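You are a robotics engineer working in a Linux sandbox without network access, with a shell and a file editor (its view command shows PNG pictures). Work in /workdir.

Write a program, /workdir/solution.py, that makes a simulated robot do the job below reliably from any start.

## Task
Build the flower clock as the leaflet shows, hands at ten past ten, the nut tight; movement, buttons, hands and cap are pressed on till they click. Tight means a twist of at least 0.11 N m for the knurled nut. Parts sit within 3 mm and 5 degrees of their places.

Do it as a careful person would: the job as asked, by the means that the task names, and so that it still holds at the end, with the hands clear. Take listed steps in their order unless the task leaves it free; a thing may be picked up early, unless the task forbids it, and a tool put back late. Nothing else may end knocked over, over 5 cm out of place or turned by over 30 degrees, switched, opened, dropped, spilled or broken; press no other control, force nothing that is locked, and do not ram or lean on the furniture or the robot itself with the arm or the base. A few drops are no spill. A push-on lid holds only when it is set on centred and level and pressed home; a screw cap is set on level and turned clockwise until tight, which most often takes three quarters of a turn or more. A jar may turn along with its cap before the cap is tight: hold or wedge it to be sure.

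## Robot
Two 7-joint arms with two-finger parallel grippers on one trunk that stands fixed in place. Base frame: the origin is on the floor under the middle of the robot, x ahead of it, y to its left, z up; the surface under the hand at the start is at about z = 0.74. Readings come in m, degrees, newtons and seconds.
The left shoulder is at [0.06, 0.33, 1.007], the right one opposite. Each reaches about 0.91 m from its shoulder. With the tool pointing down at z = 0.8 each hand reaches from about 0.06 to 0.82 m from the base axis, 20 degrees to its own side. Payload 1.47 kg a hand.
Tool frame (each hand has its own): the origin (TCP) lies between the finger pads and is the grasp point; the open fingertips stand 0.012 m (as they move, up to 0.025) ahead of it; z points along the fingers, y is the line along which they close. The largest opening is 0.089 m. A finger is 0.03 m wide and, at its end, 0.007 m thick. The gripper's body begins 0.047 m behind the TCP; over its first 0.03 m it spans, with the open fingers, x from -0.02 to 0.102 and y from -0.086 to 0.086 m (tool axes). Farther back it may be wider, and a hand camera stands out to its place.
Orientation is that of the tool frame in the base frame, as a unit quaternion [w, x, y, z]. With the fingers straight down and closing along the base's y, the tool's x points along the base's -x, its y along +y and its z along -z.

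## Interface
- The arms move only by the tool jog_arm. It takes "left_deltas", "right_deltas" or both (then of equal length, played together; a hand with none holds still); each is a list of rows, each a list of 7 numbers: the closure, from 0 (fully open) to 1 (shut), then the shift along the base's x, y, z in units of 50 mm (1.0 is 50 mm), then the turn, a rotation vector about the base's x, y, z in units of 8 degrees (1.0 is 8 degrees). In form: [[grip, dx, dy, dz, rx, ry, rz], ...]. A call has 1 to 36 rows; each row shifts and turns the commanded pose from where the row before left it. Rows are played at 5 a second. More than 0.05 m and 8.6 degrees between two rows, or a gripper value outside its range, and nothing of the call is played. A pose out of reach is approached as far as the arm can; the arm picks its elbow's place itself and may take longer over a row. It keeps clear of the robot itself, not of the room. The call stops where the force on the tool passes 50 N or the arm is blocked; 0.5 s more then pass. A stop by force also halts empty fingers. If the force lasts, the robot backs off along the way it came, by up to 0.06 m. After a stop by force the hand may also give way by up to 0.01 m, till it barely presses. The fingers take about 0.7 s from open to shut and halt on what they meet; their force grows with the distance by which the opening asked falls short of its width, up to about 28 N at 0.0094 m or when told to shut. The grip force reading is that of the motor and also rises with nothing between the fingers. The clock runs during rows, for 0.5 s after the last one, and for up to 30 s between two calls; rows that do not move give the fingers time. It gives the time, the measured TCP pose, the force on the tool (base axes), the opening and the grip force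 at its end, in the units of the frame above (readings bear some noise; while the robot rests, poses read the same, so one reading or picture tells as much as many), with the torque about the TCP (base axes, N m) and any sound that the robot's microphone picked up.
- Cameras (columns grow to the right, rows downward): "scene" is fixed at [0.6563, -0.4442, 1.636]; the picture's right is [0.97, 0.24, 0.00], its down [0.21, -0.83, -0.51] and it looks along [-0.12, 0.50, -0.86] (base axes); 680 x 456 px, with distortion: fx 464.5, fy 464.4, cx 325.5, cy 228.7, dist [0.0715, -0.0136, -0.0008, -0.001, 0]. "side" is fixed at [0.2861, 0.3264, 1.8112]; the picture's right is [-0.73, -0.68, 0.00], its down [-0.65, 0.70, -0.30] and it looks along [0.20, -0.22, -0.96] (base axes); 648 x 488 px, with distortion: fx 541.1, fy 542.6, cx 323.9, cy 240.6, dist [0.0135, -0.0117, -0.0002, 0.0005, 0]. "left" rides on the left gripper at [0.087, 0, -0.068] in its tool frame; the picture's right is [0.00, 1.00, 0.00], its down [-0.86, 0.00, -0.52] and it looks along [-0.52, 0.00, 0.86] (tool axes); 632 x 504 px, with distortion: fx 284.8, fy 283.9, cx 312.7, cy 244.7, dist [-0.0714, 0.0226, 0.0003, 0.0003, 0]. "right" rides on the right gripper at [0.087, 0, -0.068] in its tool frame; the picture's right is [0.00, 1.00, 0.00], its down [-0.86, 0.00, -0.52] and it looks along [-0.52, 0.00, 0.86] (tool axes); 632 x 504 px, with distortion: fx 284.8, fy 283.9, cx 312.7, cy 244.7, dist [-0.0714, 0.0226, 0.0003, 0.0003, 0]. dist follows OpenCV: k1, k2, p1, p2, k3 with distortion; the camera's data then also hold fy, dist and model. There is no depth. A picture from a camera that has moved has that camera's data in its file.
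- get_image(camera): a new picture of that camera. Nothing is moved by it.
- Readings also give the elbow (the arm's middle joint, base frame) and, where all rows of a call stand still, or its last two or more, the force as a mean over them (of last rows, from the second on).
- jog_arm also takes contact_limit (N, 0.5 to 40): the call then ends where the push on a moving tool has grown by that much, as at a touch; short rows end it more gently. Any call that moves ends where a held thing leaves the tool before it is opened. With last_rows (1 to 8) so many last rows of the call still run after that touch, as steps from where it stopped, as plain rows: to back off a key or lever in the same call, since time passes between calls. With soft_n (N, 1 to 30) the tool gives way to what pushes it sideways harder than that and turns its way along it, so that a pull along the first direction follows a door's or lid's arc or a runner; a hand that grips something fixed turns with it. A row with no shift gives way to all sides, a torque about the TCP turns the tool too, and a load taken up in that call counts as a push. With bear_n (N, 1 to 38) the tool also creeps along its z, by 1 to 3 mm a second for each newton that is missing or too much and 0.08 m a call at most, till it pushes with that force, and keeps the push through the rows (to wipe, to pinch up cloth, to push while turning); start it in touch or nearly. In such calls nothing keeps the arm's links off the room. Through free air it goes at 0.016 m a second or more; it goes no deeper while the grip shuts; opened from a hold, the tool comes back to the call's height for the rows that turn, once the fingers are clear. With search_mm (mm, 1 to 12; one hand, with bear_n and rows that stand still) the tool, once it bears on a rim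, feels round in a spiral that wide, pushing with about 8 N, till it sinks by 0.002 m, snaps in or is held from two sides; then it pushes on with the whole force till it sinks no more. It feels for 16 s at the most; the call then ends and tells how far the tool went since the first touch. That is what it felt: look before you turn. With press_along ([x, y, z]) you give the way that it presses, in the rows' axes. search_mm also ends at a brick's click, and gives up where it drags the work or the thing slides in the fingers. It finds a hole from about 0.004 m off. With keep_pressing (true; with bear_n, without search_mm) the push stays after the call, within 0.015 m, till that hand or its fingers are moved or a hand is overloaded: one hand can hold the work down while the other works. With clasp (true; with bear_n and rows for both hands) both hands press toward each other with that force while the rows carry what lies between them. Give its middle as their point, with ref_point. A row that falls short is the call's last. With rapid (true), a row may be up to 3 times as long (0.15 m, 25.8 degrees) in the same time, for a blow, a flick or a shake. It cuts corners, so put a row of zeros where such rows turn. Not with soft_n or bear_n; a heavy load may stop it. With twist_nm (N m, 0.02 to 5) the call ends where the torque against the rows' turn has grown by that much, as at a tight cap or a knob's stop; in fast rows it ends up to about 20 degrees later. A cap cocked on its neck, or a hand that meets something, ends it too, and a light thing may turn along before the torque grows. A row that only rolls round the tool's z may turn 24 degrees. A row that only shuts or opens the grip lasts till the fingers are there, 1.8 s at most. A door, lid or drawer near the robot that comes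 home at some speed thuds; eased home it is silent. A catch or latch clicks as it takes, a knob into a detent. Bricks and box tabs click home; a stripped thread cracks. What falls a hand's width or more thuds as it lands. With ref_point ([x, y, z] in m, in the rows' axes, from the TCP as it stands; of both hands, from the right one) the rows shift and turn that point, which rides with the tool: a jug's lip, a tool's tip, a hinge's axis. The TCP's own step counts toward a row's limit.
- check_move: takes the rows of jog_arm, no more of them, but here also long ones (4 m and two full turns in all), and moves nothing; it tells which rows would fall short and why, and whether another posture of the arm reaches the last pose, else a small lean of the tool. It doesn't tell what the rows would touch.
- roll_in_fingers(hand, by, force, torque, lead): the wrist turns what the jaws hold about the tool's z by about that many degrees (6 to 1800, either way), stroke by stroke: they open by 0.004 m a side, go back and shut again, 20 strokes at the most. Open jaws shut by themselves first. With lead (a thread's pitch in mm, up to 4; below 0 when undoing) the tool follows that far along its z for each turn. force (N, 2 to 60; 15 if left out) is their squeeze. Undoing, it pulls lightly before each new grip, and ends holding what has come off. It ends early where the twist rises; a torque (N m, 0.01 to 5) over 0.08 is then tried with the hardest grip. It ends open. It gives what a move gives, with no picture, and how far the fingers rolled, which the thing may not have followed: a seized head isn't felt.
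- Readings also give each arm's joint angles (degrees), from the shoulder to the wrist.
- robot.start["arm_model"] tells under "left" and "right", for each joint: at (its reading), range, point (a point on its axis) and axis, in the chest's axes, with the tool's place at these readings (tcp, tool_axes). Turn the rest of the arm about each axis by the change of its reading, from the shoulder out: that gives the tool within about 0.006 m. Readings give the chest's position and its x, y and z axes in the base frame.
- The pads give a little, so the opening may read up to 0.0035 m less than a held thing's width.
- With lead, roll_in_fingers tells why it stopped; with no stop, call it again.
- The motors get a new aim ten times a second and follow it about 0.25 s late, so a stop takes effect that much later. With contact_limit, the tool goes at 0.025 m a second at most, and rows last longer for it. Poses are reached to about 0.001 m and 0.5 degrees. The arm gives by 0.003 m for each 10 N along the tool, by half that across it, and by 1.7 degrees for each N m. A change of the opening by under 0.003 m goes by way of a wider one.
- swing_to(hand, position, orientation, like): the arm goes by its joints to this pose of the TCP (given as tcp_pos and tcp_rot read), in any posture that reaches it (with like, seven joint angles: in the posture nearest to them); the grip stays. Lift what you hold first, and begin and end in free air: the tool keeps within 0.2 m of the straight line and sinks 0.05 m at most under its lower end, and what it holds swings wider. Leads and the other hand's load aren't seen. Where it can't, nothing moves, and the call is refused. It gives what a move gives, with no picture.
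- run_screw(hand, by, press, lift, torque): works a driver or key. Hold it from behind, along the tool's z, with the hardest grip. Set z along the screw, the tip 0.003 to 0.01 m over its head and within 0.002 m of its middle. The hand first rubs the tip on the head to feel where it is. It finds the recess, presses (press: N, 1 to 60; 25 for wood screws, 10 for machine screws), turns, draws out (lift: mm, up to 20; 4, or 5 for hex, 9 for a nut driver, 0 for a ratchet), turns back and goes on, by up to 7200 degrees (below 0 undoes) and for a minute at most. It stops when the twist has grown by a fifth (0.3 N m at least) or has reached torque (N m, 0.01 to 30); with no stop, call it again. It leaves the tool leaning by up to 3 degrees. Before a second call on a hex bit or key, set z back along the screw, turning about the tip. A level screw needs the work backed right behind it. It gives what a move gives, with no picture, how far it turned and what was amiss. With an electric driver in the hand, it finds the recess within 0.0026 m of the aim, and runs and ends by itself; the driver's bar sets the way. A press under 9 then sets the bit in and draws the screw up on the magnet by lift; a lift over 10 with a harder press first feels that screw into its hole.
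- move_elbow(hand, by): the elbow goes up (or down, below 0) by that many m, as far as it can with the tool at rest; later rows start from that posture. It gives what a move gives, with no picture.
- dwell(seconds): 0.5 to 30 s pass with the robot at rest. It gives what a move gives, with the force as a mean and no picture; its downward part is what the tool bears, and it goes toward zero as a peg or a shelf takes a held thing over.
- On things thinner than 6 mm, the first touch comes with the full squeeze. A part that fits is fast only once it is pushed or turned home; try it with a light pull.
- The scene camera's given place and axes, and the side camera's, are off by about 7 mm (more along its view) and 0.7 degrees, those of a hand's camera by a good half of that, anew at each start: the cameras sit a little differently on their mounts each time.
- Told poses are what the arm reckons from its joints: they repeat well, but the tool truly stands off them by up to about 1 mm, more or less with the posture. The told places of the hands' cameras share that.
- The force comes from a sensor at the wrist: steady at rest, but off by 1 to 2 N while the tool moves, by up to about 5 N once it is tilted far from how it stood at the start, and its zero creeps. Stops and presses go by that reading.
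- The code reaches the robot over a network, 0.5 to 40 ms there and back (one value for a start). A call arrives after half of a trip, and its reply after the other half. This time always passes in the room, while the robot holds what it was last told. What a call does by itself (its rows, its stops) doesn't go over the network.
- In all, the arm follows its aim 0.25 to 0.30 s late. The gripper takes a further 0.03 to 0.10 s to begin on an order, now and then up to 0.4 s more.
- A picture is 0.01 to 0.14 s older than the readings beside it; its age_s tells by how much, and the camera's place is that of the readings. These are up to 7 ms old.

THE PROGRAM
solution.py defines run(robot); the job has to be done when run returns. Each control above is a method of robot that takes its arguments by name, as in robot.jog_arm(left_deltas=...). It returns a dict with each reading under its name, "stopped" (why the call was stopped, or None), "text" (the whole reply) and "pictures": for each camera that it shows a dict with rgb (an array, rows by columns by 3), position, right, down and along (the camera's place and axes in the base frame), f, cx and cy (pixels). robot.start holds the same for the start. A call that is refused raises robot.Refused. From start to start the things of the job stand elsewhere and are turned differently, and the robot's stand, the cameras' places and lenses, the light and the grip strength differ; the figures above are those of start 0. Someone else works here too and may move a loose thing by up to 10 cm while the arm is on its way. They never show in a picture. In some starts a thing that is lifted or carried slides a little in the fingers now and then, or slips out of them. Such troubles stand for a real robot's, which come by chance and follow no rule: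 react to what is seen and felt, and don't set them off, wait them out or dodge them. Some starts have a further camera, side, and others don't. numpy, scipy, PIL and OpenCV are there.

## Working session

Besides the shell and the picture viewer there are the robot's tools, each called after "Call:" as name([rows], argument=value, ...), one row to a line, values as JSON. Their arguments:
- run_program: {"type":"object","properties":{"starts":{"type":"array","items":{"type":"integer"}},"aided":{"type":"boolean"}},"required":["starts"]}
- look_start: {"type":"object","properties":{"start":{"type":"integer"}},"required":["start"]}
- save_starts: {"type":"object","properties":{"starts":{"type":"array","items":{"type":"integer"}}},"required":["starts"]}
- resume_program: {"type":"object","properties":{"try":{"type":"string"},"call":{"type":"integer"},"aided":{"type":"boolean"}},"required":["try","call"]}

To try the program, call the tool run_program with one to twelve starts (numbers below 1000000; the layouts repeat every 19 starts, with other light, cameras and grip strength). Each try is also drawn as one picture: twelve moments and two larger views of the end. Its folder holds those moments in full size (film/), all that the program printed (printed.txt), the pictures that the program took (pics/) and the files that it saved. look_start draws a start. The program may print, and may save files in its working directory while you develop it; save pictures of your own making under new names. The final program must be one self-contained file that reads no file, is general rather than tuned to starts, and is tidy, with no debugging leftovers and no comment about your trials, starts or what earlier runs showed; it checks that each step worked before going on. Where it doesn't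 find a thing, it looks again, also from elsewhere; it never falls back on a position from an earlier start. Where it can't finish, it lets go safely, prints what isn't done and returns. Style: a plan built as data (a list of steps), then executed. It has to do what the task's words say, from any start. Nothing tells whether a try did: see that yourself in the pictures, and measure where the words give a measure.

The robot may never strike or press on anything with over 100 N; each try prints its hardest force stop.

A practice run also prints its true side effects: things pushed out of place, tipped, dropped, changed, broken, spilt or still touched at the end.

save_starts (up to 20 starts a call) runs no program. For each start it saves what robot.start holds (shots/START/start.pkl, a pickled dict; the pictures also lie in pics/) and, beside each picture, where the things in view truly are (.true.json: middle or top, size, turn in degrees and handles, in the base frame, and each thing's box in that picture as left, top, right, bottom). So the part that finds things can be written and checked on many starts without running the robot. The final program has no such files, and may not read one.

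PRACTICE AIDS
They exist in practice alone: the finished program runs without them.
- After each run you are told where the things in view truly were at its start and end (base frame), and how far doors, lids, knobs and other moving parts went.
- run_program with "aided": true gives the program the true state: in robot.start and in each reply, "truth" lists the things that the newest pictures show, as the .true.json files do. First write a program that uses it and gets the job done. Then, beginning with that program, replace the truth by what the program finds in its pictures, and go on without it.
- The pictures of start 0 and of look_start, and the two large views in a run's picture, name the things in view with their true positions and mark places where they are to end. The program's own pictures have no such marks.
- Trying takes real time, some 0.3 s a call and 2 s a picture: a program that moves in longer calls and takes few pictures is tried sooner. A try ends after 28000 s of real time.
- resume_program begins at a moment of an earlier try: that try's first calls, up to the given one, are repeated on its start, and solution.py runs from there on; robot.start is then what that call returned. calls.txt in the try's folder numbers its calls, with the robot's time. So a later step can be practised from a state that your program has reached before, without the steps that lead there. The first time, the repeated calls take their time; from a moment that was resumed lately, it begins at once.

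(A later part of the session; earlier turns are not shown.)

```bash
cd /workdir && cat src/f_arm.py src/i_plan.py src/z_dev.py
```

```text
# ---------------------------------------------------------------- the arms

ROW_SHIFT, ROW_TURN = 50 * MM, 8.0
WRIST_BEHIND_TCP = 0.247
GIVE = 0.55 * MM            # how far the tool yields upward for each newton
OUTWARD_DRIFT = 0.22        # pressed down, it would slide away from the shoulder by this share of the way
LONGEST_REACH = 0.718       # from the shoulder to the wrist
SWINGING_HEIGHT = 0.91      # of the TCP


class Trouble(Exception):
    """Something went wrong that another attempt may mend."""


@dataclass
class Load:
    """A part in the fingers; its pose is in the tool's frame."""
    kind: Kind
    grip: Grip
    pose: Pose

    def __post_init__(self):
        self.as_taken = self.pose


def tool_yaw(tool):
    return azimuth(tool.R[:, 1]) - 90


class Arm:
    """One arm with its gripper and camera. Its pose is kept in the frame in which its camera is told."""

    def __init__(self, robot, hand):
        self.robot, self.hand = robot, hand
        self.side = 1 if hand == "left" else -1
        self.shoulder = np.array([0.06, 0.33 * self.side, 1.007])
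        self.home = np.array([0.34, 0.47 * self.side, 1.0])
        self.bias, self.correction = np.zeros(3), None
        self.opening, self.load, self.sounds = OPEN, None, []
        self.free_push = self.free_twist = 0.0
        self.read(robot.start)

    def read(self, reply):
        w, x, y, z = reply[self.hand + "_tcp_rot"]
        self.pose = Pose(self.bias + reply[self.hand + "_tcp_pos"], Rotation.from_quat([x, y, z, w]).as_matrix())
        self.width = max(reply[self.hand + "_gripper_width"], 0.0)
        self.squeeze = reply[self.hand + "_grasp_force"]
        self.push = reply[self.hand + "_wrist_force"][2]
        self.twist = reply[self.hand + "_ft_torque"][2]
        self.roll = reply[self.hand + "_joint angles"][6]
        self.elbow = reply[self.hand + "_elbow"] - self.shoulder
        self.stopped = reply.get("stopped")
        self.sounds += re.findall("snap|pop", str(reply.get("heard")))

    def look(self):
        view = HandView(self.robot.get_image(camera=self.hand)["pictures"][self.hand], self.width, self.correction)
        self.bias += 0.4 * (view.tool.p - self.pose.p)
        self.pose = view.tool
        return view

    def holds(self):
        return abs(self.width - self.load.grip.width) < 3 * MM and self.squeeze > 0.8

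    @property
    def clicked(self):
        return self.sounds[-1:] == ["snap"]

    def rows(self, shift=(0, 0, 0), rotation=(0, 0, 0), step=40 * MM, turn_step=8.4):
        count = int(np.ceil(max(np.linalg.norm(shift) / step, np.linalg.norm(rotation) / turn_step, 1)))
        row = np.r_[1 - self.opening / OPEN, np.array(shift) / ROW_SHIFT / count, np.array(rotation) / ROW_TURN / count]
        return [row.tolist()] * count

    def rows_between(self, start, goal, step=40 * MM):
        return self.rows(goal.p - start.p, turn_of(goal.R @ start.R.T), step)

    def play(self, rows, **limits):
        """Plays rows; tells whether one of the limits ended them."""
        for first in range(0, len(rows), 36):
            self.read(self.robot.jog_arm(**{self.hand + "_deltas": rows[first:first + 36]}, **limits))
            if self.load and not self.holds():
                self.load = None
                raise Trouble("the part slipped out of the fingers")
            if self.stopped and not limits:
                raise Trouble(self.stopped)
            if self.stopped:
                return True
        return False

    def rest(self, count=3):
        self.play(self.rows() * count)

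    def move(self, goal, step=20 * MM):
        self.play(self.rows_between(self.pose, goal, step) + self.rows())

    def shift(self, by, step=20 * MM):
        self.play(self.rows(by, step=step) + self.rows())

    def feel(self, by, limit=2.0, step=2 * MM, aside=None):
        """Moves, after a small step aside, till the tool meets something; tells whether it did."""
        rows = [] if aside is None else self.rows(aside, step=step)
        return self.play(rows + self.rows(by, step=step) + self.rows(), contact_limit=limit)

    def wiggle(self, radius, force):
        """Rubs to and fro across what is below, so that the load finds its hole; ends where it is held sideways."""
        self.shift(self.downward * GIVE * force)
        rosette = [heading(angle) * radius * np.sin(np.radians(2 * angle)) for angle in np.linspace(0, 360, 33)]
        self.play([self.rows(step)[0] for step in np.diff(rosette, axis=0)], contact_limit=force + 2)

    def caught(self):
        """Tells by a light pull whether the load is fast to something; if so, the pull is undone."""
        self.ease()
        self.play(self.rows(UP * 3 * MM) + self.rows() * 3)
        caught = self.push < self.free_push - 1.3
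        if caught:
            self.shift(-UP * 3 * MM)
        return caught

    def open_to(self, opening):
        self.opening, self.load = min(opening, OPEN), None
        self.play(self.rows())

    def close_on(self, load):
        self.opening = load.grip.width - 2.5 * MM if load.grip.gentle else 0.0
        self.free_twist = self.twist
        self.play(self.rows())
        self.load = load
        if not self.holds():
            self.load = None
            raise Trouble("the fingers did not close on the part")

    @property
    def downward(self):
        """The way to move for a push straight down."""
        return -UP - OUTWARD_DRIFT * heading(azimuth(self.pose.p - self.shoulder))

    def ease(self):
        """Backs off till the tool hardly presses."""
        for _ in range(3):
            if self.push - self.free_push < 1.2:
                break
            self.shift(-self.downward * 0.9 * GIVE * (self.push - self.free_push))

    def wrist(self, tool):
        return tool.p - WRIST_BEHIND_TCP * tool.R[:, 2] - self.shoulder

    def roll_at(self, tool):
        """The last joint's angle at a pose, with the elbow straight up."""
        return wrap(180 + self.side * (tool_yaw(tool) - azimuth(self.wrist(tool))))

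    def upright_at(self, point, roll):
        """The tool pointing straight down at a point, with the last joint at roll."""
        return Pose(point, pointing_down(azimuth(point - self.shoulder) + self.side * (roll - 180)))

    def spin_to(self, goal):
        """The turn about the vertical that leads to a goal within the last joint's range."""
        roll = self.roll + wrap(self.roll_at(self.pose) - self.roll)
        return self.side * (self.roll_at(goal) - roll) + wrap(azimuth(self.wrist(goal)) - azimuth(self.wrist(self.pose)))

    def strain(self, tool):
        """A cost for being near either end of the arm's reach or of the last joint's range, or across the body."""
        reach, radius = np.linalg.norm(self.wrist(tool)), flat(self.wrist(tool))
        roll, across = abs(self.roll_at(tool)), -self.side * tool.p[1]
        if reach > LONGEST_REACH or radius < 0.2 or roll > 152 or across > 0.27:
            return np.inf
        return (max(reach - 0.676, 0) / 0.008 + max(0.25 - radius, 0) / 0.008 + max(roll - 115, 0) / 5
                + max(across - 0.12, 0) / 0.02)

    @property
    def askew(self):
        """Whether the elbow has drifted far to one side."""
        return abs(self.elbow @ heading(azimuth(self.wrist(self.pose)) + 90)) > 0.06

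    def within_reach(self, tool):
        """A pose, drawn toward the shoulder if it is too far from it."""
        wrist = self.wrist(tool)
        excess = flat(wrist) - np.sqrt((LONGEST_REACH + 3 * MM) ** 2 - wrist[2] ** 2)
        return tool.shifted(-heading(azimuth(wrist)) * max(excess, 0))

    def travel(self, way_out, way_in):
        """Goes through two lists of poses, between which the tool turns; tells whether it arrived."""
        spin = self.spin_to(way_in[-1])
        start, end = way_out[-1], way_in[0]
        rest = turn_of(turn(-UP * spin) @ end.R @ start.R.T)
        between = [Pose(start.p + share * (end.p - start.p), turn(UP * spin * share) @ turn(rest * share) @ start.R)
                   for share in np.linspace(0, 1, int(abs(spin) / 100) + 2)[1:-1]]
        path, rows = [self.pose, *way_out, *between, *way_in], []
        for a, b in zip(path, path[1:]):
            if np.linalg.norm(b.p - a.p) > 0.1 * MM or not np.allclose(a.R, b.R):
                lifting = b is way_out[0]
                rows += self.rows_between(a, b, 20 * MM if lifting else 40 * MM) + self.rows() * lifting
        self.play(rows + self.rows())
        self.free_push, miss = self.push, way_in[-1].inverse() * self.pose
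        return np.linalg.norm(miss.p) < 6 * MM and np.linalg.norm(turn_of(miss.R)) < 4

    def swing(self, goal):
        """Goes by its joints to a pose, arriving with the elbow straight up; tells whether there was a way."""
        x, y, z, w = Rotation.from_matrix(goal.R).as_quat().tolist()
        like = [-self.side * azimuth(self.wrist(goal)), 10, 0, 100, 0, 70, float(self.roll_at(goal))]
        try:
            self.read(self.robot.swing_to(hand=self.hand, position=goal.p.tolist(), orientation=[w, x, y, z], like=like))
        except self.robot.Refused:
            return False
        return True


# ---------------------------------------------------------------- the plan

@dataclass
class Step:
    """One part to be fitted. Seats are given on the case until the dial is on, and on the dial after that."""
    name: str
    kind: Kind
    seat: Pose
    entry: float                # the height over the seat at which the part starts onto its close fit
    fasten: object              # the builder's method that makes it fast
    force: float = 0.0
    touch: float = 2.0          # the force at which lowering it ends
    rest: float = 0.0           # the height over the seat at which it then stands


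def make_plan():
    """The steps of the leaflet, in its order."""
    def on_shaft(height, hour=0.0):
        return Pose.level(UP * height * MM, -30 * hour)

    buttons = [Step(f"{BUTTONS[hour % 4].name} at {hour or 12}", BUTTONS[hour % 4], Pose(on_dial(hour, PEG_CIRCLE)),
                    3.7 * MM, Builder.press, force=10, touch=4) for hour in range(12)]
    return [
        Step("movement", MOVEMENT, on_shaft(9), 4.4 * MM, Builder.press, force=20, touch=3),
        Step("rubber washer", RUBBER_WASHER, on_shaft(23.1), 15.2 * MM, Builder.lay),
        Step("dial", DIAL, on_shaft(32), 19.8 * MM, Builder.lay, touch=2.5),
        Step("brass washer", BRASS_WASHER, on_shaft(0), 6.3 * MM, Builder.lay),
        Step("nut", NUT, on_shaft(1.8), 4.5 * MM, Builder.screw, force=8, rest=4.5 * MM),
        *buttons,
        Step("hour hand", HOUR_HAND, on_shaft(11, 10 + 10 / 60), 5 * MM, Builder.press, force=10, touch=3),
        Step("minute hand", MINUTE_HAND, on_shaft(16, 10 / 5), 5.5 * MM, Builder.press, force=10, touch=3),
        Step("cap", CAP, on_shaft(22), 5 * MM, Builder.press, force=10, touch=7),
    ]


def run(robot):
    plan = make_plan()
    builder = Builder(robot, plan)
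    try:
        builder.survey()
        while plan and builder.carry_out(plan[0]):
            plan.pop(0)
    except (Trouble, robot.Refused) as trouble:
        print(trouble)
    builder.withdraw()
    print("Not done: " + ", ".join(step.name for step in plan) if plan else "The clock is built.")


# ================================================================ DEV ONLY
import pickle, io, zlib, base64, time, traceback, functools, sys
np.set_printoptions(precision=2, suppress=True, linewidth=250)
_ALLK = [DIAL, CASE, MOVEMENT, RUBBER_WASHER, BRASS_WASHER, NUT, CAP, HOUR_HAND, MINUTE_HAND] + BUTTONS
_IDS = {}
for _k in _ALLK:
    _IDS['K' + _k.name] = _k
    for _a in ('grip', 'carry'):
        if getattr(_k, _a): _IDS[_a + _k.name] = getattr(_k, _a)
_BYID = {id(v): k for k, v in _IDS.items()}
_CLS = {n: globals()[n] for n in ('Builder', 'Arm', 'Scene', 'Thing', 'Pose', 'Load', 'Grasp', 'Kind', 'Grip')}
class _P(pickle.Pickler):
    light = False
    def persistent_id(s, o):
        if isinstance(o, Tap): return 'robot'
        if isinstance(o, type) and o.__name__ in _CLS: return 'C' + o.__name__
        if s.light and isinstance(o, np.ndarray) and o.size > 100000: return 'big'
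        return _BYID.get(id(o))
class _U(pickle.Unpickler):
    robot = big = None
    def persistent_load(s, k): return s.robot if k == 'robot' else s.big if k == 'big' else _CLS[k[1:]] if k[0] == 'C' else _IDS[k]
def dumps(o, light=False):
    f = io.BytesIO(); p = _P(f); p.light = light; p.dump(o); return zlib.compress(f.getvalue())
def loads(b, robot=None, big=None):
    u = _U(io.BytesIO(zlib.decompress(b))); u.robot = robot; u.big = big; return u.load()
_LOG = [None]
def log(*a):
    if _LOG[0]: print(*a, file=_LOG[0], flush=True)
def mm(p): return '(' + ' '.join(f'{x * 1000:.1f}' for x in p) + ')'
def ps(p): return f'{mm(p.p)} y{p.yaw:.1f} t{p.tilt:.1f}'
def where():
    f, out = sys._getframe(2), []
    while f:
        if f.f_code.co_name not in ('_co', 'play', 'call', 'wrapped', 'run', 'carry_out', '<module>') and f.f_globals is globals(): out.append(f.f_code.co_name)
        f = f.f_back
    return '.'.join(out[::-1][-4:])
class Tap:
    def __init__(s, robot, calls=0):
        s.r, s.start, s.Refused, s.calls, s.builder, s.t, s.pics = robot, robot.start, robot.Refused, calls, None, 0, 0
    def __getattr__(s, name):
        def call(**k):
            if name == 'get_image' and s.builder: open(f'look{s.calls + 1}.z', 'wb').write(dumps(s.builder, True))
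            s.calls += 1
            try: r = getattr(s.r, name)(**k)
            except s.Refused as e:
                log(s.calls, name, 'REFUSED', e); raise
            h = k.get('hand') or k.get('camera') or ('left' if 'left_deltas' in k else 'right')
            s.t = r.get('time', s.t); s.pics += name == 'get_image'
            rows = np.array(k.get(h + '_deltas', np.zeros((0, 7))))
            what = f'{len(rows)}r d{mm(rows[:, 1:4].sum(0) * .05)} a{np.linalg.norm(rows[:, 4:].sum(0)) * 8:.0f}' if len(rows) else f'{name} #{s.pics}'
            lim = {a: round(b, 2) if isinstance(b, float) else b for a, b in k.items() if not a.endswith('deltas') and name == 'jog_arm'}
            if name == 'get_image':
                log(s.calls, h[0], where(), what)
                if r.get('truth'):
                    s.truth = r['truth']; pickle.dump(r['truth'], open(f'truth{s.calls}.pk', 'wb'))
            else:
                log(f"{s.calls} {s.t:.0f}s {h[0]} {where()} {what} {lim or ''} -> {mm(r[h + '_tcp_pos'])} F{r[h + '_wrist_force']} Tz{r[h + '_ft_torque'][2]} w{r[h + '_gripper_width'] * 1000:.1f} g{r[h + '_grasp_force']} q{r[h + '_joint angles'][2]:.0f},{r[h + '_joint angles'][6]:.0f}", str(r.get('stopped') or '')[:60], r.get('heard') or '')
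            return r
        return call
def spy(cls, name, tell):
    if not hasattr(cls, name): return
    f = getattr(cls, name)
    @functools.wraps(f)
    def wrapped(s, *a, **k):
        t = time.process_time()
        try: r = f(s, *a, **k)
        except Trouble as e:
            log(f'   {name}: TROUBLE {e}'); raise
        try: log(f'   {name} {time.process_time() - t:.1f}s:', tell(s, r, *a, **k))
        except Exception as e: log(f'   {name} (tell failed {e!r})')
        return r
    setattr(cls, name, wrapped)
_LASTFIT = [None]
_fit_init = Fit.__init__
def _fi(s, *a, **k):
    _fit_init(s, *a, **k); _LASTFIT[0] = s
Fit.__init__ = _fi
def lf(): f = _LASTFIT[0]; return f'[sup {f.support:.2f} n{f.count} b{f.bloom:.2f}]'
def th(t): return t and f'{t.kind.name} {ps(t.pose)} s{t.score:.2f}'
def gs(g): return f'{g.arm.hand} {"grip" if g.load.grip is g.load.kind.grip else "CARRY"} {mm(g.tool.p)} yaw {wrap(tool_yaw(g.tool)):.0f} lean {180 - g.tool.tilt:.0f} in{mm(g.load.pose.p)} ground {g.on_ground} play {g.play}'
spy(Builder, 'see_clock', lambda s, r, *a, **k: f'{r} {ps(s.scene.clock.pose)} {lf()}')
spy(Builder, 'see_load', lambda s, r, v: f'{r} d{mm(s.arm.load.pose.p - s.arm.load.as_taken.p)} t{(s.arm.load.as_taken.inverse() * s.arm.load.pose).tilt:.1f} y{(s.arm.load.as_taken.inverse() * s.arm.load.pose).yaw:.1f} world {ps(v.tool * s.arm.load.pose)} {[float(x) for x in s.dbg]}')
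spy(Builder, 'seen_at', lambda s, r, v, st, h: f'{th(r)} miss {ps((s.scene.clock.pose * st.seat).inverse() * r.pose)} {lf()}')
spy(Builder, 'inspect', lambda s, r, t, *a: f'{th(t)} -> {th(r)}')
spy(Builder, 'plan_grasp', lambda s, r, t, *a: f'{th(t)}: {r[1] and gs(r[1])}')
spy(Builder, 'calibrate', lambda s, r, arm, t: f'{th(t)} corr {mm(arm.correction.p)} {turn_of(arm.correction.R)}')
spy(Builder, 'survey', lambda s, r: f'board {ps(s.scene.board)} leaflet {ps(s.scene.leaflet)} clock {ps(s.scene.clock.pose)}\n' + '\n'.join('      ' + th(t) for t in s.scene.things))
spy(Builder, 'gap', lambda s, r, t: f'{r * 1000:.1f} off {mm((s.arm.pose * s.arm.load.pose).p - (s.scene.clock.pose * t).p)}')
spy(Scene, 'locate_board', lambda s, r, *a: f'{ps(s.board)} {lf()}')
RESUME = None
UNTIL = 99
_carry = Builder.carry_out
def _co(s, step):
    tap = s.left.robot; i = [p.name for p in make_plan()].index(step.name)
    if i >= UNTIL: return False
    open(f'step{i}.z', 'wb').write(dumps((s, tap.calls, i)))
    log(f'=== step {i} {step.name} after call {tap.calls}'); t, c = tap.t, tap.calls
    r = _carry(s, step)
    _TIMES.append(f'{i}:{tap.t - t:.0f}' + ('' if r else '!'))
    return r
Builder.carry_out = _co
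_TIMES = []
_run, _plan, _binit, _survey = run, make_plan, Builder.__init__, Builder.survey
def run(robot):
    global make_plan
    import os
    _LOG[0] = open('log.txt', 'w'); tap = Tap(robot); t0 = time.time(); first = [0]
    def init(s, robot, plan):
        _binit(s, robot, plan); tap.builder = s
        if RESUME:
            b, tap.calls, i = loads(base64.b64decode(RESUME), tap)
            s.__dict__.update(b.__dict__); del plan[:i]
    Builder.__init__ = init
    if RESUME: Builder.survey = lambda s: None
    try: _run(tap)
    except Exception:
        print(traceback.format_exc()[-1200:]); log(traceback.format_exc())
    print(f'sim {tap.t:.0f}s real {time.time() - t0:.0f}s cpu {time.process_time():.0f}s calls {tap.calls} pics {tap.pics}', ' '.join(_TIMES))
```

```bash
cd /workdir && cat src/b_view.py; cat dv.py build.py L; ls x runs | tr '\n' ' '
```

```text
# ---------------------------------------------------------------- pictures

MAT_RGB = np.array([85.0, 115.0, 99.0])
COLOURS = {  # ranges of hue, saturation and value, in a picture scaled so that the mat has MAT_RGB
    "mat": (138, 168, 0.16, 0.5, 0.1, 9), "dark": (0, 360, 0, 0.16, 0, 0.44), "red": (-10, 11, 0.4, 1, 0.25, 9),
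    "wood": (22, 34, 0.3, 0.65, 0.2, 9), "brass": (35, 52, 0.42, 1, 0.15, 9), "yellow": (39, 66, 0.28, 1, 0.2, 9),
    "purple": (252, 295, 0.13, 1, 0.15, 9), "pink": (322, 358, 0.12, 0.4, 0.35, 9), "blue": (192, 230, 0.15, 1, 0.2, 9),
    "brown": (6, 23, 0.14, 0.45, 0.15, 0.65), "green": (100, 136, 0.16, 0.6, 0.15, 0.7),
    "cream": (20, 80, 0.055, 0.25, 0.45, 9), "glare": (0, 360, 0, 0.4, 0.9, 9), "white": (0, 360, 0, 0.17, 0.55, 9),
    "pansy": (-70, 33, 0.18, 0.55, 0.2, 9), "slate": (195, 320, 0.04, 0.25, 0.25, 9), "rose": (300, 348, 0.2, 1, 0.2, 9),
    "umber": (-40, 70, 0, 0.38, 0, 0.33), "chestnut": (10, 26, 0.3, 0.62, 0.05, 0.34), "grey": (0, 360, 0, 0.17, 0, 9),
}


class View:
    """One picture with the pose of its camera, and a mask of what is hidden in it."""

    def __init__(self, picture, correction=Pose()):
        self.rgb = np.ascontiguousarray(picture["rgb"])
        u, _, vt = np.linalg.svd(np.array([picture["right"], picture["down"], picture["along"]]).T)
        self.told = Pose(picture["position"], u @ vt)
        self.camera = self.told * correction
        self.focal = np.array([picture["f"], picture.get("fy", picture["f"])])
        self.centre = np.array([picture["cx"], picture["cy"]])
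        self.distortion = np.array(picture.get("dist", np.zeros(5)), float)
        self.smooth = cv2.GaussianBlur(self.rgb.astype(np.float32), (0, 0), 0.7)
        self.hidden = np.zeros(self.rgb.shape[:2], np.uint8)
        self.colour_masks = {}

    @cached_property
    def hsv(self):
        hue, saturation, value = cv2.split(cv2.cvtColor(self.smooth[::4, ::4] / 255, cv2.COLOR_RGB2HSV))
        mat = self.smooth[::4, ::4][(abs(hue - 147) < 33) & (saturation > 0.17) & (value > 0.15)]
        gain = MAT_RGB / np.median(mat, axis=0) if len(mat) > 150 else 1.0
        return cv2.cvtColor((self.smooth * gain / 255).astype(np.float32), cv2.COLOR_RGB2HSV)

    @cached_property
    def gradient(self):
        shade = np.log(self.smooth + 25)
        return np.dstack([cv2.Sobel(shade, cv2.CV_32F, dx, 1 - dx) / 8 for dx in (1, 0)])

    def coloured(self, names):
        """A mask of the pixels that have one of the colours, given as words."""
        if names not in self.colour_masks:
            mask = np.zeros_like(self.hidden)
            for name in names.split():
                low, high = np.array(COLOURS[name][::2], float), np.array(COLOURS[name][1::2], float)
                mask |= cv2.inRange(self.hsv, low, high) | cv2.inRange(self.hsv, low + (360, 0, 0), high + (360, 0, 0))
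            self.colour_masks[names] = mask & 1
        return self.colour_masks[names]

    def scale(self, point):
        """Pixels per metre at a point."""
        return self.focal[0] / max((point - self.camera.p) @ self.camera.R[:, 2], 0.02)

    def project(self, points):
        """Pixels of points; those behind the camera or far to its side land outside the picture."""
        q = (np.asarray(points, float) - self.camera.p) @ self.camera.R
        depth = np.maximum(q[..., 2], 1e-3)
        x, y = q[..., 0] / depth, q[..., 1] / depth
        k1, k2, p1, p2, k3 = self.distortion
        r = np.minimum(x * x + y * y, 3.0)
        bent = [x * k + 2 * p1 * x * y + p2 * (r + 2 * x * x), y * k + p1 * (r + 2 * y * y) + 2 * p2 * x * y]
        return np.clip(np.stack(bent, -1), -20, 20) * self.focal + self.centre

    def on_plane(self, pixel, point, normal=UP):
        """Where a pixel's ray meets the plane through a point."""
        plain = (np.array(pixel, float).reshape(1, 1, 2) - self.centre) / self.focal
        ray = self.camera.R @ np.append(cv2.undistortPoints(plain, np.eye(3), self.distortion), 1.0)
        return self.camera.p + ray * ((point - self.camera.p) @ normal) / (ray @ normal)

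    def shows(self, pixels, hidden=None):
        """Which of the pixels lie inside the picture and are not hidden."""
        hidden = self.hidden if hidden is None else hidden
        column, row = np.moveaxis(np.round(pixels).astype(int), -1, 0)
        inside = (column > 3) & (row > 3) & (column < hidden.shape[1] - 4) & (row < hidden.shape[0] - 4)
        return inside & (hidden[row * inside, column * inside] == 0)

    def cover(self, mask, solid, margin):
        """Marks in mask what a convex solid hides, widened by margin pixels."""
        hull = cv2.convexHull(np.round(self.project(solid) * 8).astype(np.int32))
        cv2.fillConvexPoly(mask, hull, 1, shift=3)
        cv2.polylines(mask, [hull], True, 1, 2 * margin + 1, shift=3)

    def mask(self, solids, margin=0):
        mask = np.zeros_like(self.hidden)
        for solid in solids:
            self.cover(mask, solid, margin)
        return mask

    def outline(self, solids, behind=()):
        """Points on the outlines of convex solids (listed from front to back) that are not hidden
        behind other solids, their pixels, and the outward normals there."""
        hidden = self.hidden | self.mask(behind, 2)
        found = [(np.zeros((0, 3)), np.zeros((0, 2)), np.zeros((0, 2)))]
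        for solid in solids:
            q = (solid - self.camera.p) @ self.camera.R
            if q[:, 2].min() < 0.02:
                continue
            plain = (q[:, :2] / q[:, 2:] * self.focal).astype(np.float32)
            a = cv2.convexHull(plain, returnPoints=False).ravel()
            b = np.roll(a, -1)
            lengths = np.maximum(np.linalg.norm(plain[b] - plain[a], axis=1), 1e-6)
            ends = np.cumsum(lengths)
            count = int(np.clip(ends[-1] / 2, 8, 300))
            along = (np.arange(count) + 0.5) * ends[-1] / count
            k = np.minimum(np.searchsorted(ends, along), len(a) - 1)
            side = solid[b[k]] - solid[a[k]]
            points = solid[b[k]] - side * ((ends[k] - along) / lengths[k])[:, None]
            pixels = self.project(points)
            tangents = self.project(points + 0.01 * side) - pixels
            normals = tangents[:, ::-1] * [1, -1] / np.maximum(np.linalg.norm(tangents, axis=1), 1e-9)[:, None]
            seen = self.shows(pixels, hidden)
            found.append((points[seen], pixels[seen], normals[seen]))
            self.cover(hidden, solid, 1)
        return [np.vstack(column) for column in zip(*found)]

    def edges(self, pixels, normals, reach):
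        """Along each normal: the distance to the likeliest edge, its contrast, and whether it gets brighter."""
        t = np.arange(-reach - 1.5, reach + 1.6, 0.5)
        profile = sample(self.smooth, pixels[:, None] + normals[:, None] * t[:, None], cv2.INTER_CUBIC)
        change = profile[:, 2:] - profile[:, :-2]
        slope, t = np.linalg.norm(change, axis=2), t[1:-1]
        peak = (slope[:, 1:-1] >= slope[:, :-2]) & (slope[:, 1:-1] >= slope[:, 2:])
        merit = peak * np.sqrt(slope[:, 1:-1]) * np.exp(-(t[1:-1] / reach) ** 2)
        i, k = np.arange(len(pixels)), merit.argmax(1) + 1
        before, top, after = slope[i, k - 1], slope[i, k], slope[i, k + 1]
        distance = t[k] + np.clip(0.25 * (before - after) / np.minimum(before - 2 * top + after, -1e-6), -0.5, 0.5)
        return distance, top * (merit.max(1) > 0), np.sign(change[i, k].sum(1))

    def best_shift(self, pixels, normals, radius):
        """The shift of an outline, up to radius pixels, that lays most of it on edges; and how much (0 to 1)."""
        every = slice(None, None, 1 + len(pixels) // 160)
        pixels, normals = pixels[every], normals[every].astype(np.float32)
        steps = np.arange(-radius, radius + 1)
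        shifts = np.stack(np.meshgrid(steps, steps), -1).reshape(-1, 2)
        moved = np.clip(np.round(pixels).astype(int) + shifts[:, None], 0, np.array(self.hidden.shape[::-1]) - 1)
        g = self.gradient[moved[..., 1], moved[..., 0]]
        across = np.linalg.norm(g[..., :3] * normals[:, :1] + g[..., 3:] * normals[:, 1:], axis=2)
        along = np.linalg.norm(g[..., :3] * normals[:, 1:] - g[..., 3:] * normals[:, :1], axis=2)
        excess = np.maximum(across - 1.5 * along, 0)
        score = (excess / (excess + 0.06)).mean(1)
        best = np.argmax(score * (1 - 0.1 * (shifts ** 2).sum(1) / max(radius, 1) ** 2))
        return shifts[best], float(score[best])


def sample(image, pixels, how=cv2.INTER_LINEAR):
    pixels = np.asarray(pixels, np.float32)
    return cv2.remap(image, pixels[..., 0], pixels[..., 1], how, borderMode=cv2.BORDER_REPLICATE)


class Fit:
    """The pose at which a shape's outlines lie on the edges of the views, near a guess.

    spread gives the guess's doubt: three lengths and three angles along the given axes.
    support is the share of the visible outline that found an edge, count its number of points.
    """

    def __init__(self, views, shape, guess, spread, axes=np.eye(3), behind=(), reaches=(4, 3, 2, 2, 1.5)):
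        scale = np.zeros((7, 7))
        scale[:3, :3], scale[3:6, 3:6], scale[6, 6] = axes * spread[:3], axes * spread[3:], 0.3
        state = np.zeros(7)
        self.pose, self.support, self.count, self.bloom = guess, 0.0, 0, 0.0
        for reach in reaches:
            rows, misses, weights = self.measure(views, [self.pose(solid) for solid in shape], behind, reach)
            if len(misses) < 8:
                self.support = 0.0
                return
            slope = rows @ scale
            misses = misses + slope[:, :6] @ state[:6]
            for _ in range(5):
                w = weights / (1 + ((misses - slope @ state) / (0.25 * reach)) ** 2) / 0.6 ** 2
                normal = slope.T @ (slope * w[:, None]) + np.eye(7)
                state = np.linalg.solve(normal, slope.T @ (w * misses))
            self.pose = guess.nudged((scale @ state)[:6])
            self.support = float(np.mean((np.abs(misses - slope @ state) < 0.8) & (weights > 0.2)))
            self.count, self.bloom = len(misses), state[6] * scale[6, 6]

    def measure(self, views, solids, behind, reach):
        """For each outline point: how a shift, a turn and the bloom of bright areas move it across
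        the outline, how far the edge lies from it, and how much that edge counts."""
        rows, misses, weights = [np.zeros((0, 7))], [np.zeros(0)], [np.zeros(0)]
        for view in views:
            points, pixels, normals = view.outline(solids, behind)
            if len(points) == 0:
                continue
            distance, contrast, brighter = view.edges(pixels, normals, reach)
            shift = np.stack([((view.project(points + 1e-5 * e) - pixels) * normals).sum(1) / 1e-5
                              for e in np.eye(3)], 1)
            rows.append(np.c_[shift, np.radians(np.cross(points - self.pose.p, shift)), -brighter])
            misses.append(distance)
            weights.append(np.clip((contrast - 2) / 12, 0, 1))
        return np.vstack(rows), np.concatenate(misses), np.concatenate(weights)


def roughly(view, shape, guesses, radius, behind=(), normal=UP):
    """Of the guesses, each shifted across normal by up to radius pixels, the one that lies best on edges."""
    best, best_score = guesses[0], 0.0
    for guess in guesses:
        points, pixels, normals = view.outline([guess(solid) for solid in shape], behind)
        if len(points) < 8:
            continue
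        shift, score = view.best_shift(pixels, normals, radius)
        if score > best_score:
            middle = points.mean(0)
            moved = view.on_plane(view.project(middle) + shift, middle, normal)
            best, best_score = guess.shifted(moved - middle), score
    return best, best_score
"""dev: reload a look from a run"""
from lab import *
exec(open('/workdir/src/z_dev.py').read().split('_LOG = [None]')[0]+"\nclass Tap: pass\n")
def look(run,call):
    b=loads(open(f'/workdir/runs/{run}/look{call}.z','rb').read())
    k=[int(l.split('#')[1]) for l in open(f'/workdir/runs/{run}/log.txt') if l.startswith(f'{call} ') and 'get_image' in l][0]
    f=sorted((x for x in glob.glob(f'/workdir/runs/{run}/pics/*.png') if '/000_' not in x),key=lambda x:int(x.split('/')[-1].split('_')[0]))
    f=f[k-1+len(f)-sum('get_image' in l for l in open(f'/workdir/runs/{run}/log.txt'))]
    j=json.load(open(f[:-4]+'.json')); j['rgb']=cv2.imread(f)[...,::-1]
    return b,HandView(j,b.arm.width,b.arm.correction)
def mm(p): return '(' + ' '.join(f'{x * 1000:.1f}' for x in p) + ')'
def ps(p): return f'{mm(p.p)} y{p.yaw:.1f} t{p.tilt:.1f}'
_look=look
def look(run,call):
    b,v=_look(run,call); sc=b.scene
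    if sc.leaflet:
        x, y, _ = np.moveaxis(sc.leaflet.inverse()(GRID), -1, 0); depth, half_width, top = LEAFLET[3]
        sc.fixed = stamp((sc.leaflet.p[2] + np.maximum(1 - abs(x / depth - 1), 0) * top * (abs(y) < half_width)).astype(np.float32), map(sc.board, [MAT] + FIXTURES))
    return b,v
def crop(v,solids,at,r=60,size=300):
    uv=v.project(at).astype(int); bx=[max(uv[0]-r,0),max(uv[1]-r,0),uv[0]+r,uv[1]+r]
    return cv2.resize(draw(v,solids,size,box=bx),(size,size))
def show(ims,n=5,f='v/a.png'):
    ims=list(ims); ims+=[ims[0]*0]*(-len(ims)%n if len(ims)>n else 0)
    cv2.imwrite('/workdir/'+f,np.vstack([np.hstack(ims[i:i+n]) for i in range(0,len(ims),n)])[...,::-1])
def refix(sc):
    x, y, _ = np.moveaxis(sc.leaflet.inverse()(GRID), -1, 0); depth, half_width, top = LEAFLET[3]
    sc.fixed = stamp((sc.leaflet.p[2] + np.maximum(1 - abs(x / depth - 1), 0) * top * (abs(y) < half_width)).astype(np.float32), map(sc.board, [MAT] + FIXTURES))
def step(run,n):
    b,_,_=loads(open(f'/workdir/runs/{run}/step{n}.z','rb').read()); return b
"""python build.py [final] [until=N] [resume=runs/xxx:step]"""
import sys,glob,base64,zlib,re
a=dict(x.split('=') if '=' in x else (x,1) for x in sys.argv[1:])
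src=''.join(open(f).read() for f in sorted(glob.glob('/workdir/src/[a-y]_*.py')))
if 'final' not in a:
    d=open('/workdir/src/z_dev.py').read()
    if 'until' in a: d=d.replace('UNTIL = 99','UNTIL = '+a['until'])
    if 'resume' in a:
        r,s=a['resume'].split(':'); 
        f=[f for f in (f'{r}/st/step{s}.z',f'{r}/step{s}.z') if glob.glob(f)][0]
        d=d.replace('RESUME = None','RESUME = '+repr(base64.b64encode(open(f,'rb').read())))
        print([l for l in open(r+'/log.txt') if l.startswith(f'=== step {s} ')])
    src+=d
    if 'exp' in a: src+=open(a['exp']).read()
compile(src,'solution.py','exec'); open(a.get('out','/workdir/solution.py'),'w').write(src); print(len(src.splitlines()),'lines')
#!/bin/bash
# L run_start pattern [before] [after] [matches]: log excerpts
grep -v "get_image" runs/$1/log.txt | sed -E 's/stopped in row ([0-9]*) \([a-z]* hand\): /STOP\1 /; s/contact_limit/cl/; s/ [0-9]\.[0-9]s:/:/; s/the force on the tool changed.{0,3}//; s/ a0 / /; s/ Tz-?0\.0[01]? / /; s/ +/ /g; s/\{.cl.: ([0-9.]*)\}/cl\1/; s/, /,/g; s/(take|lower|go|let_go)\.//g' | grep -v -E "${X:-^$}" | grep -E -m${5:-1} -B${3:-5} -A${4:-5} "$2" | cut -c1-${W:-150}
runs: 002_start0 003_start0 004_start0 005_start0 006_start0 007_start0 008_start0 009_start0 010_start0 011_start0 012_start0 013_start0 014_start1 014_start10 014_start11 014_start12 014_start2 014_start3 014_start4 014_start5 014_start6 014_start7 014_start8 014_start9 015_start0 015_start1 015_start2 015_start4 016_start0 017_start0 017_start1 017_start2 017_start4 018_start0 019_start0 019_start2 019_start3 019_start5 020_start0 020_start1 020_start4 020_start7 021_start10 021_start11 021_start12 021_start14 021_start16 021_start6 021_start8 021_start9 022_start13 022_start15 022_start17 022_start18 022_start20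 022_start21 022_start22 022_start23 022_start24 022_start26 022_start27 022_start28  x: x1.py 
```

```bash
cd /workdir && for s in 27 18 24 28 21; do echo "== $s"; cat runs/022_start$s/printed.txt | cut -c1-200 | uniq -c; done; cat x/x1.py | head -60
```

```text
== 27
      1 purple button at 8: the fingers did not close on the part
      1 purple button at 8: the purple button at 8 would not go on
      1 cap: the cap has slid in the fingers
      1 The clock is built.
      1 sim 887s real 2036s cpu 57s calls 567 pics 128 0:37 1:24 2:33 3:28 4:157 5:25 6:21 7:20 8:20 9:33 10:18 11:21 12:21 13:171 14:39 15:22 16:25 17:38 18:35 19:58
== 18
      1 rubber washer: the rubber washer has slid in the fingers
      1 yellow button at 5: the yellow button at 5 did not click
      1 a purple button is seen where it cannot be gripped
      1 purple button at 8: the part slipped out of the fingers
      1 The clock is built.
      1 sim 828s real 1991s cpu 51s calls 531 pics 124 0:35 1:92 2:24 3:27 4:154 5:27 6:21 7:19 8:24 9:20 10:80 11:18 12:21 13:60 14:38 15:20 16:22 17:25 18:24 19:35
== 24
      1 movement: no movement was found
      1 movement: the fingers met something over the movement
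      1 nut: it is not seen in its place
      1 pink button at 2: the fingers did not close on the part
      1 The clock is built.
      1 sim 1222s real 2144s cpu 67s calls 748 pics 215 0:466 1:20 2:35 3:19 4:163 5:24 6:25 7:44 8:33 9:22 10:18 11:21 12:21 13:26 14:23 15:41 16:33 17:38 18:32 19:75
== 28
      3 rubber washer: the rubber washer has slid in the fingers
      1 rubber washer: the part slipped out of the fingers
      1 The clock is built.
      1 sim 877s real 1938s cpu 56s calls 547 pics 125 0:30 1:167 2:23 3:27 4:165 5:28 6:22 7:18 8:22 9:19 10:17 11:20 12:23 13:60 14:21 15:26 16:26 17:26 18:30 19:64
== 21
      1 nut: the part slipped out of the fingers
      1 minute hand: the part slipped out of the fingers
      5 a minute hand is seen where it cannot be gripped
      1 minute hand: no minute hand was found
      3 a minute hand is seen where it cannot be gripped
      1 minute hand: no minute hand was found
      4 a minute hand is seen where it cannot be gripped
      1 minute hand: no minute hand was found
      5 a minute hand is seen where it cannot be gripped
      1 minute hand: no minute hand was found
      4 a minute hand is seen where it cannot be gripped
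      1 minute hand: no minute hand was found
      5 a minute hand is seen where it cannot be gripped
      1 minute hand: no minute hand was found
      4 a minute hand is seen where it cannot be gripped
      1 minute hand: no minute hand was found
      1 Not done: minute hand, cap
      1 sim 1781s real 2585s cpu 70s calls 963 pics 307 0:35 1:24 2:34 3:20 4:171 5:26 6:21 7:18 8:22 9:18 10:21 11:21 12:21 13:33 14:25 15:25 16:24 17:25 18:1155!

def tr(tap, *names):
    return [(t['name'][:12], t['centre'], t['yaw'], t['tilt']) for t in getattr(tap, 'truth', []) if any(n in t['name'] for n in names)]
def _exp(s, step):
    tap = s.left.robot; P = make_plan()
    for st in (P[3], P[1]):
        try:
            s.take(st); s.set_down()
        except Trouble as e: print('first', e)
        for press, sq in [(0, 2.5), (3, 2.5), (0, 5), (3, 5), (6, 9)]:
            try:
                thing = s.find(st.kind); planner, g = s.plan_grasp(thing, st.seat); s.use(g.arm); arm = s.arm
                arm.opening = g.load.grip.width + 2 * g.play
                s.go(g.tool); thing = s.inspect(thing)
                if not thing: print('lost'); continue
                g = s.plan_grasp(thing, st.seat)[1]
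                if g.arm is not arm: print('other arm'); continue
                s.go(g.tool); arm.move(g.tool.shifted(UP * 14 * MM)); arm.feel(-UP * 19 * MM)
                if press: arm.shift(arm.downward * GIVE * press)
                arm.opening = g.load.grip.width - sq * MM; arm.play(arm.rows() * 2); w0, g0, f0 = arm.width, arm.squeeze, arm.push
                s.go(arm.pose); arm.load = g.load; ok = arm.holds(); v = arm.look(); s.see_load(v)
                print(st.name[:5], press, sq, f'w{w0*1000:.1f} g{g0} F{f0} lifted w{arm.width*1000:.1f} g{arm.squeeze}', ok, mm(arm.load.pose.p - arm.load.as_taken.p), [t[1][2:] + [t[3]] for t in tr(tap, st.name)], 'tips %.4f' % (arm.pose.p[2] - tip_reach(arm.width)))
                if ok: s.scene.forget(thing); s.set_down()
                else: arm.load = None; s.let_go()
            except Trouble as e: print(st.name[:5], press, sq, e)
    _carry(s, P[0])
    for st, a in ((P[17], 10), (P[18], -10)):
        st = replace(st, seat=st.seat.shifted(UP * 32 * MM))
        try:
            s.take(st); t = s.bring(st); s.lower(st, t); s.press(st, t); arm = s.arm
            arm.look(); print(st.name, arm.sounds, tr(tap, st.name, 'case'))
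            held = arm.pose * arm.load.pose
            arm.move(held.nudged(np.r_[0, 0, 0, 0, 0, a]) * arm.load.pose.inverse()); arm.rest(); tw = arm.twist - arm.free_twist
            s.release(); s.go(arm.pose); arm.look(); print(' twisted', round(tw, 2), arm.sounds, tr(tap, st.name, 'case'))
        except Trouble as e: print(st.name, e); s.let_go()
    return False
Builder.carry_out = _exp
```

```bash
cd /workdir && W=170 ./L 022_start27 "would not go on" 45 3; 
```

```text
(no output)
```

```bash
cd /workdir && W=170 ./L 022_start18 "did not click" 26 16; W=170 ./L 022_start24 "=== step 5" 22 0
```

```text
422 721s l screw.ease.shift 2r d(0.9 -0.3 4.2) -> (593.9 121.8 809.7) F[0.8,-0.6,1.9] Tz0.12 w23.2 g28.0 q-12,104 
423 722s l screw.ease.shift 2r d(0.3 -0.1 1.4) -> (593.6 121.8 809.7) F[2.1,0.7,-0.6] Tz0.07 w23.2 g28.0 q-12,104 
424 723s l release.open_to 1r d(0.0 0.0 0.0) -> (592.5 121.4 810.2) F[0.6,0.3,-0.9] Tz-0.02 w31.2 g0.0 q-12,103 
425 724s l on_seat.travel 4r d(0.0 0.0 31.5) -> (592.2 121.5 841.0) F[0.6,0.2,-0.7] Tz-0.02 w31.6 g0.0 q-12,104 
 see_clock: False (591.8 122.1 781.4) y0.5 t0.2 [sup 0.45 n687 b0.08]
427 727s l on_seat.travel 12r d(0.9 -0.1 0.5) a70 -> (593.8 121.4 841.1) F[0.6,0.2,-0.8] w31.6 g0.1 q-0,39 
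 see_clock: False (591.8 122.1 781.4) y0.5 t0.2 [sup 0.46 n690 b-0.03]
429 730s l on_seat.travel 12r d(-1.2 0.0 0.7) a70 -> (592.7 121.4 842.0) F[0.5,0.2,-0.5] w31.6 g0.2 q12,-27 
 see_clock: False (591.8 122.1 781.4) y0.5 t0.2 [sup 0.47 n685 b-0.03]
431 731s l open_to 1r d(0.0 0.0 0.0) -> (592.7 121.4 842.0) F[0.4,0.4,-0.4] w39.2 g0.1 q12,-27 
432 732s l travel 1r d(0.0 0.0 0.0) -> (592.7 121.4 842.0) F[0.7,0.2,-0.5] w39.2 g0.1 q12,-27 
433 735s l find_clock.look_from.travel 12r d(41.3 -1.7 107.0) a87 -> (633.9 118.8 948.3) F[0.5,0.1,-0.8] w88.8 g0.1 q27,-112 
 see_clock: True (592.9 121.4 781.8) y8.1 t0.0 [sup 0.94 n689 b-0.08]
435 739s l look_from.travel 17r d(-40.0 2.5 -107.0) a119 -> (594.8 122.3 842.0) F[0.4,0.2,-0.7] w88.8 g0.1 q7,2 
437 740s l on_seat.travel 1r d(0.0 0.0 0.0) -> (594.9 122.3 842.0) F[0.6,0.3,-0.8] w88.8 g0.0 q7,2 
 see_clock: True (593.0 122.0 781.3) y8.1 t0.2 [sup 1.00 n745 b-0.06]
 seen_at: nut (592.7 121.7 782.7) y8.1 t0.2 s0.97 miss (-0.4 -0.3 -0.4) y-0.0 t0.0 [sup 0.97 n74 b-0.05]
 seen_at: nut (592.9 121.6 783.0) y8.1 t0.2 s0.97 miss (-0.2 -0.4 -0.1) y-0.0 t0.0 [sup 0.97 n74 b-0.00]
 seen_at: nut (592.7 121.6 790.7) y8.1 t0.2 s0.43 miss (-0.4 -0.4 7.6) y-0.0 t0.0 [sup 0.44 n87 b-0.14]
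 seen_at: nut (593.0 121.6 791.3) y8.1 t0.2 s0.44 miss (-0.1 -0.5 8.2) y-0.0 t0.0 [sup 0.45 n98 b-0.10]
 seen_at: nut (592.9 121.5 797.7) y8.1 t0.2 s0.06 miss (-0.1 -0.6 14.7) y-0.0 t0.0 [sup 0.09 n108 b0.14]
 seen_at: nut (592.9 122.0 802.9) y8.1 t0.2 s0.04 miss (-0.1 -0.1 19.8) y0.0 t0.0 [sup 0.10 n111 b0.24]
=== step 5 purple button at 12 after call 438
```

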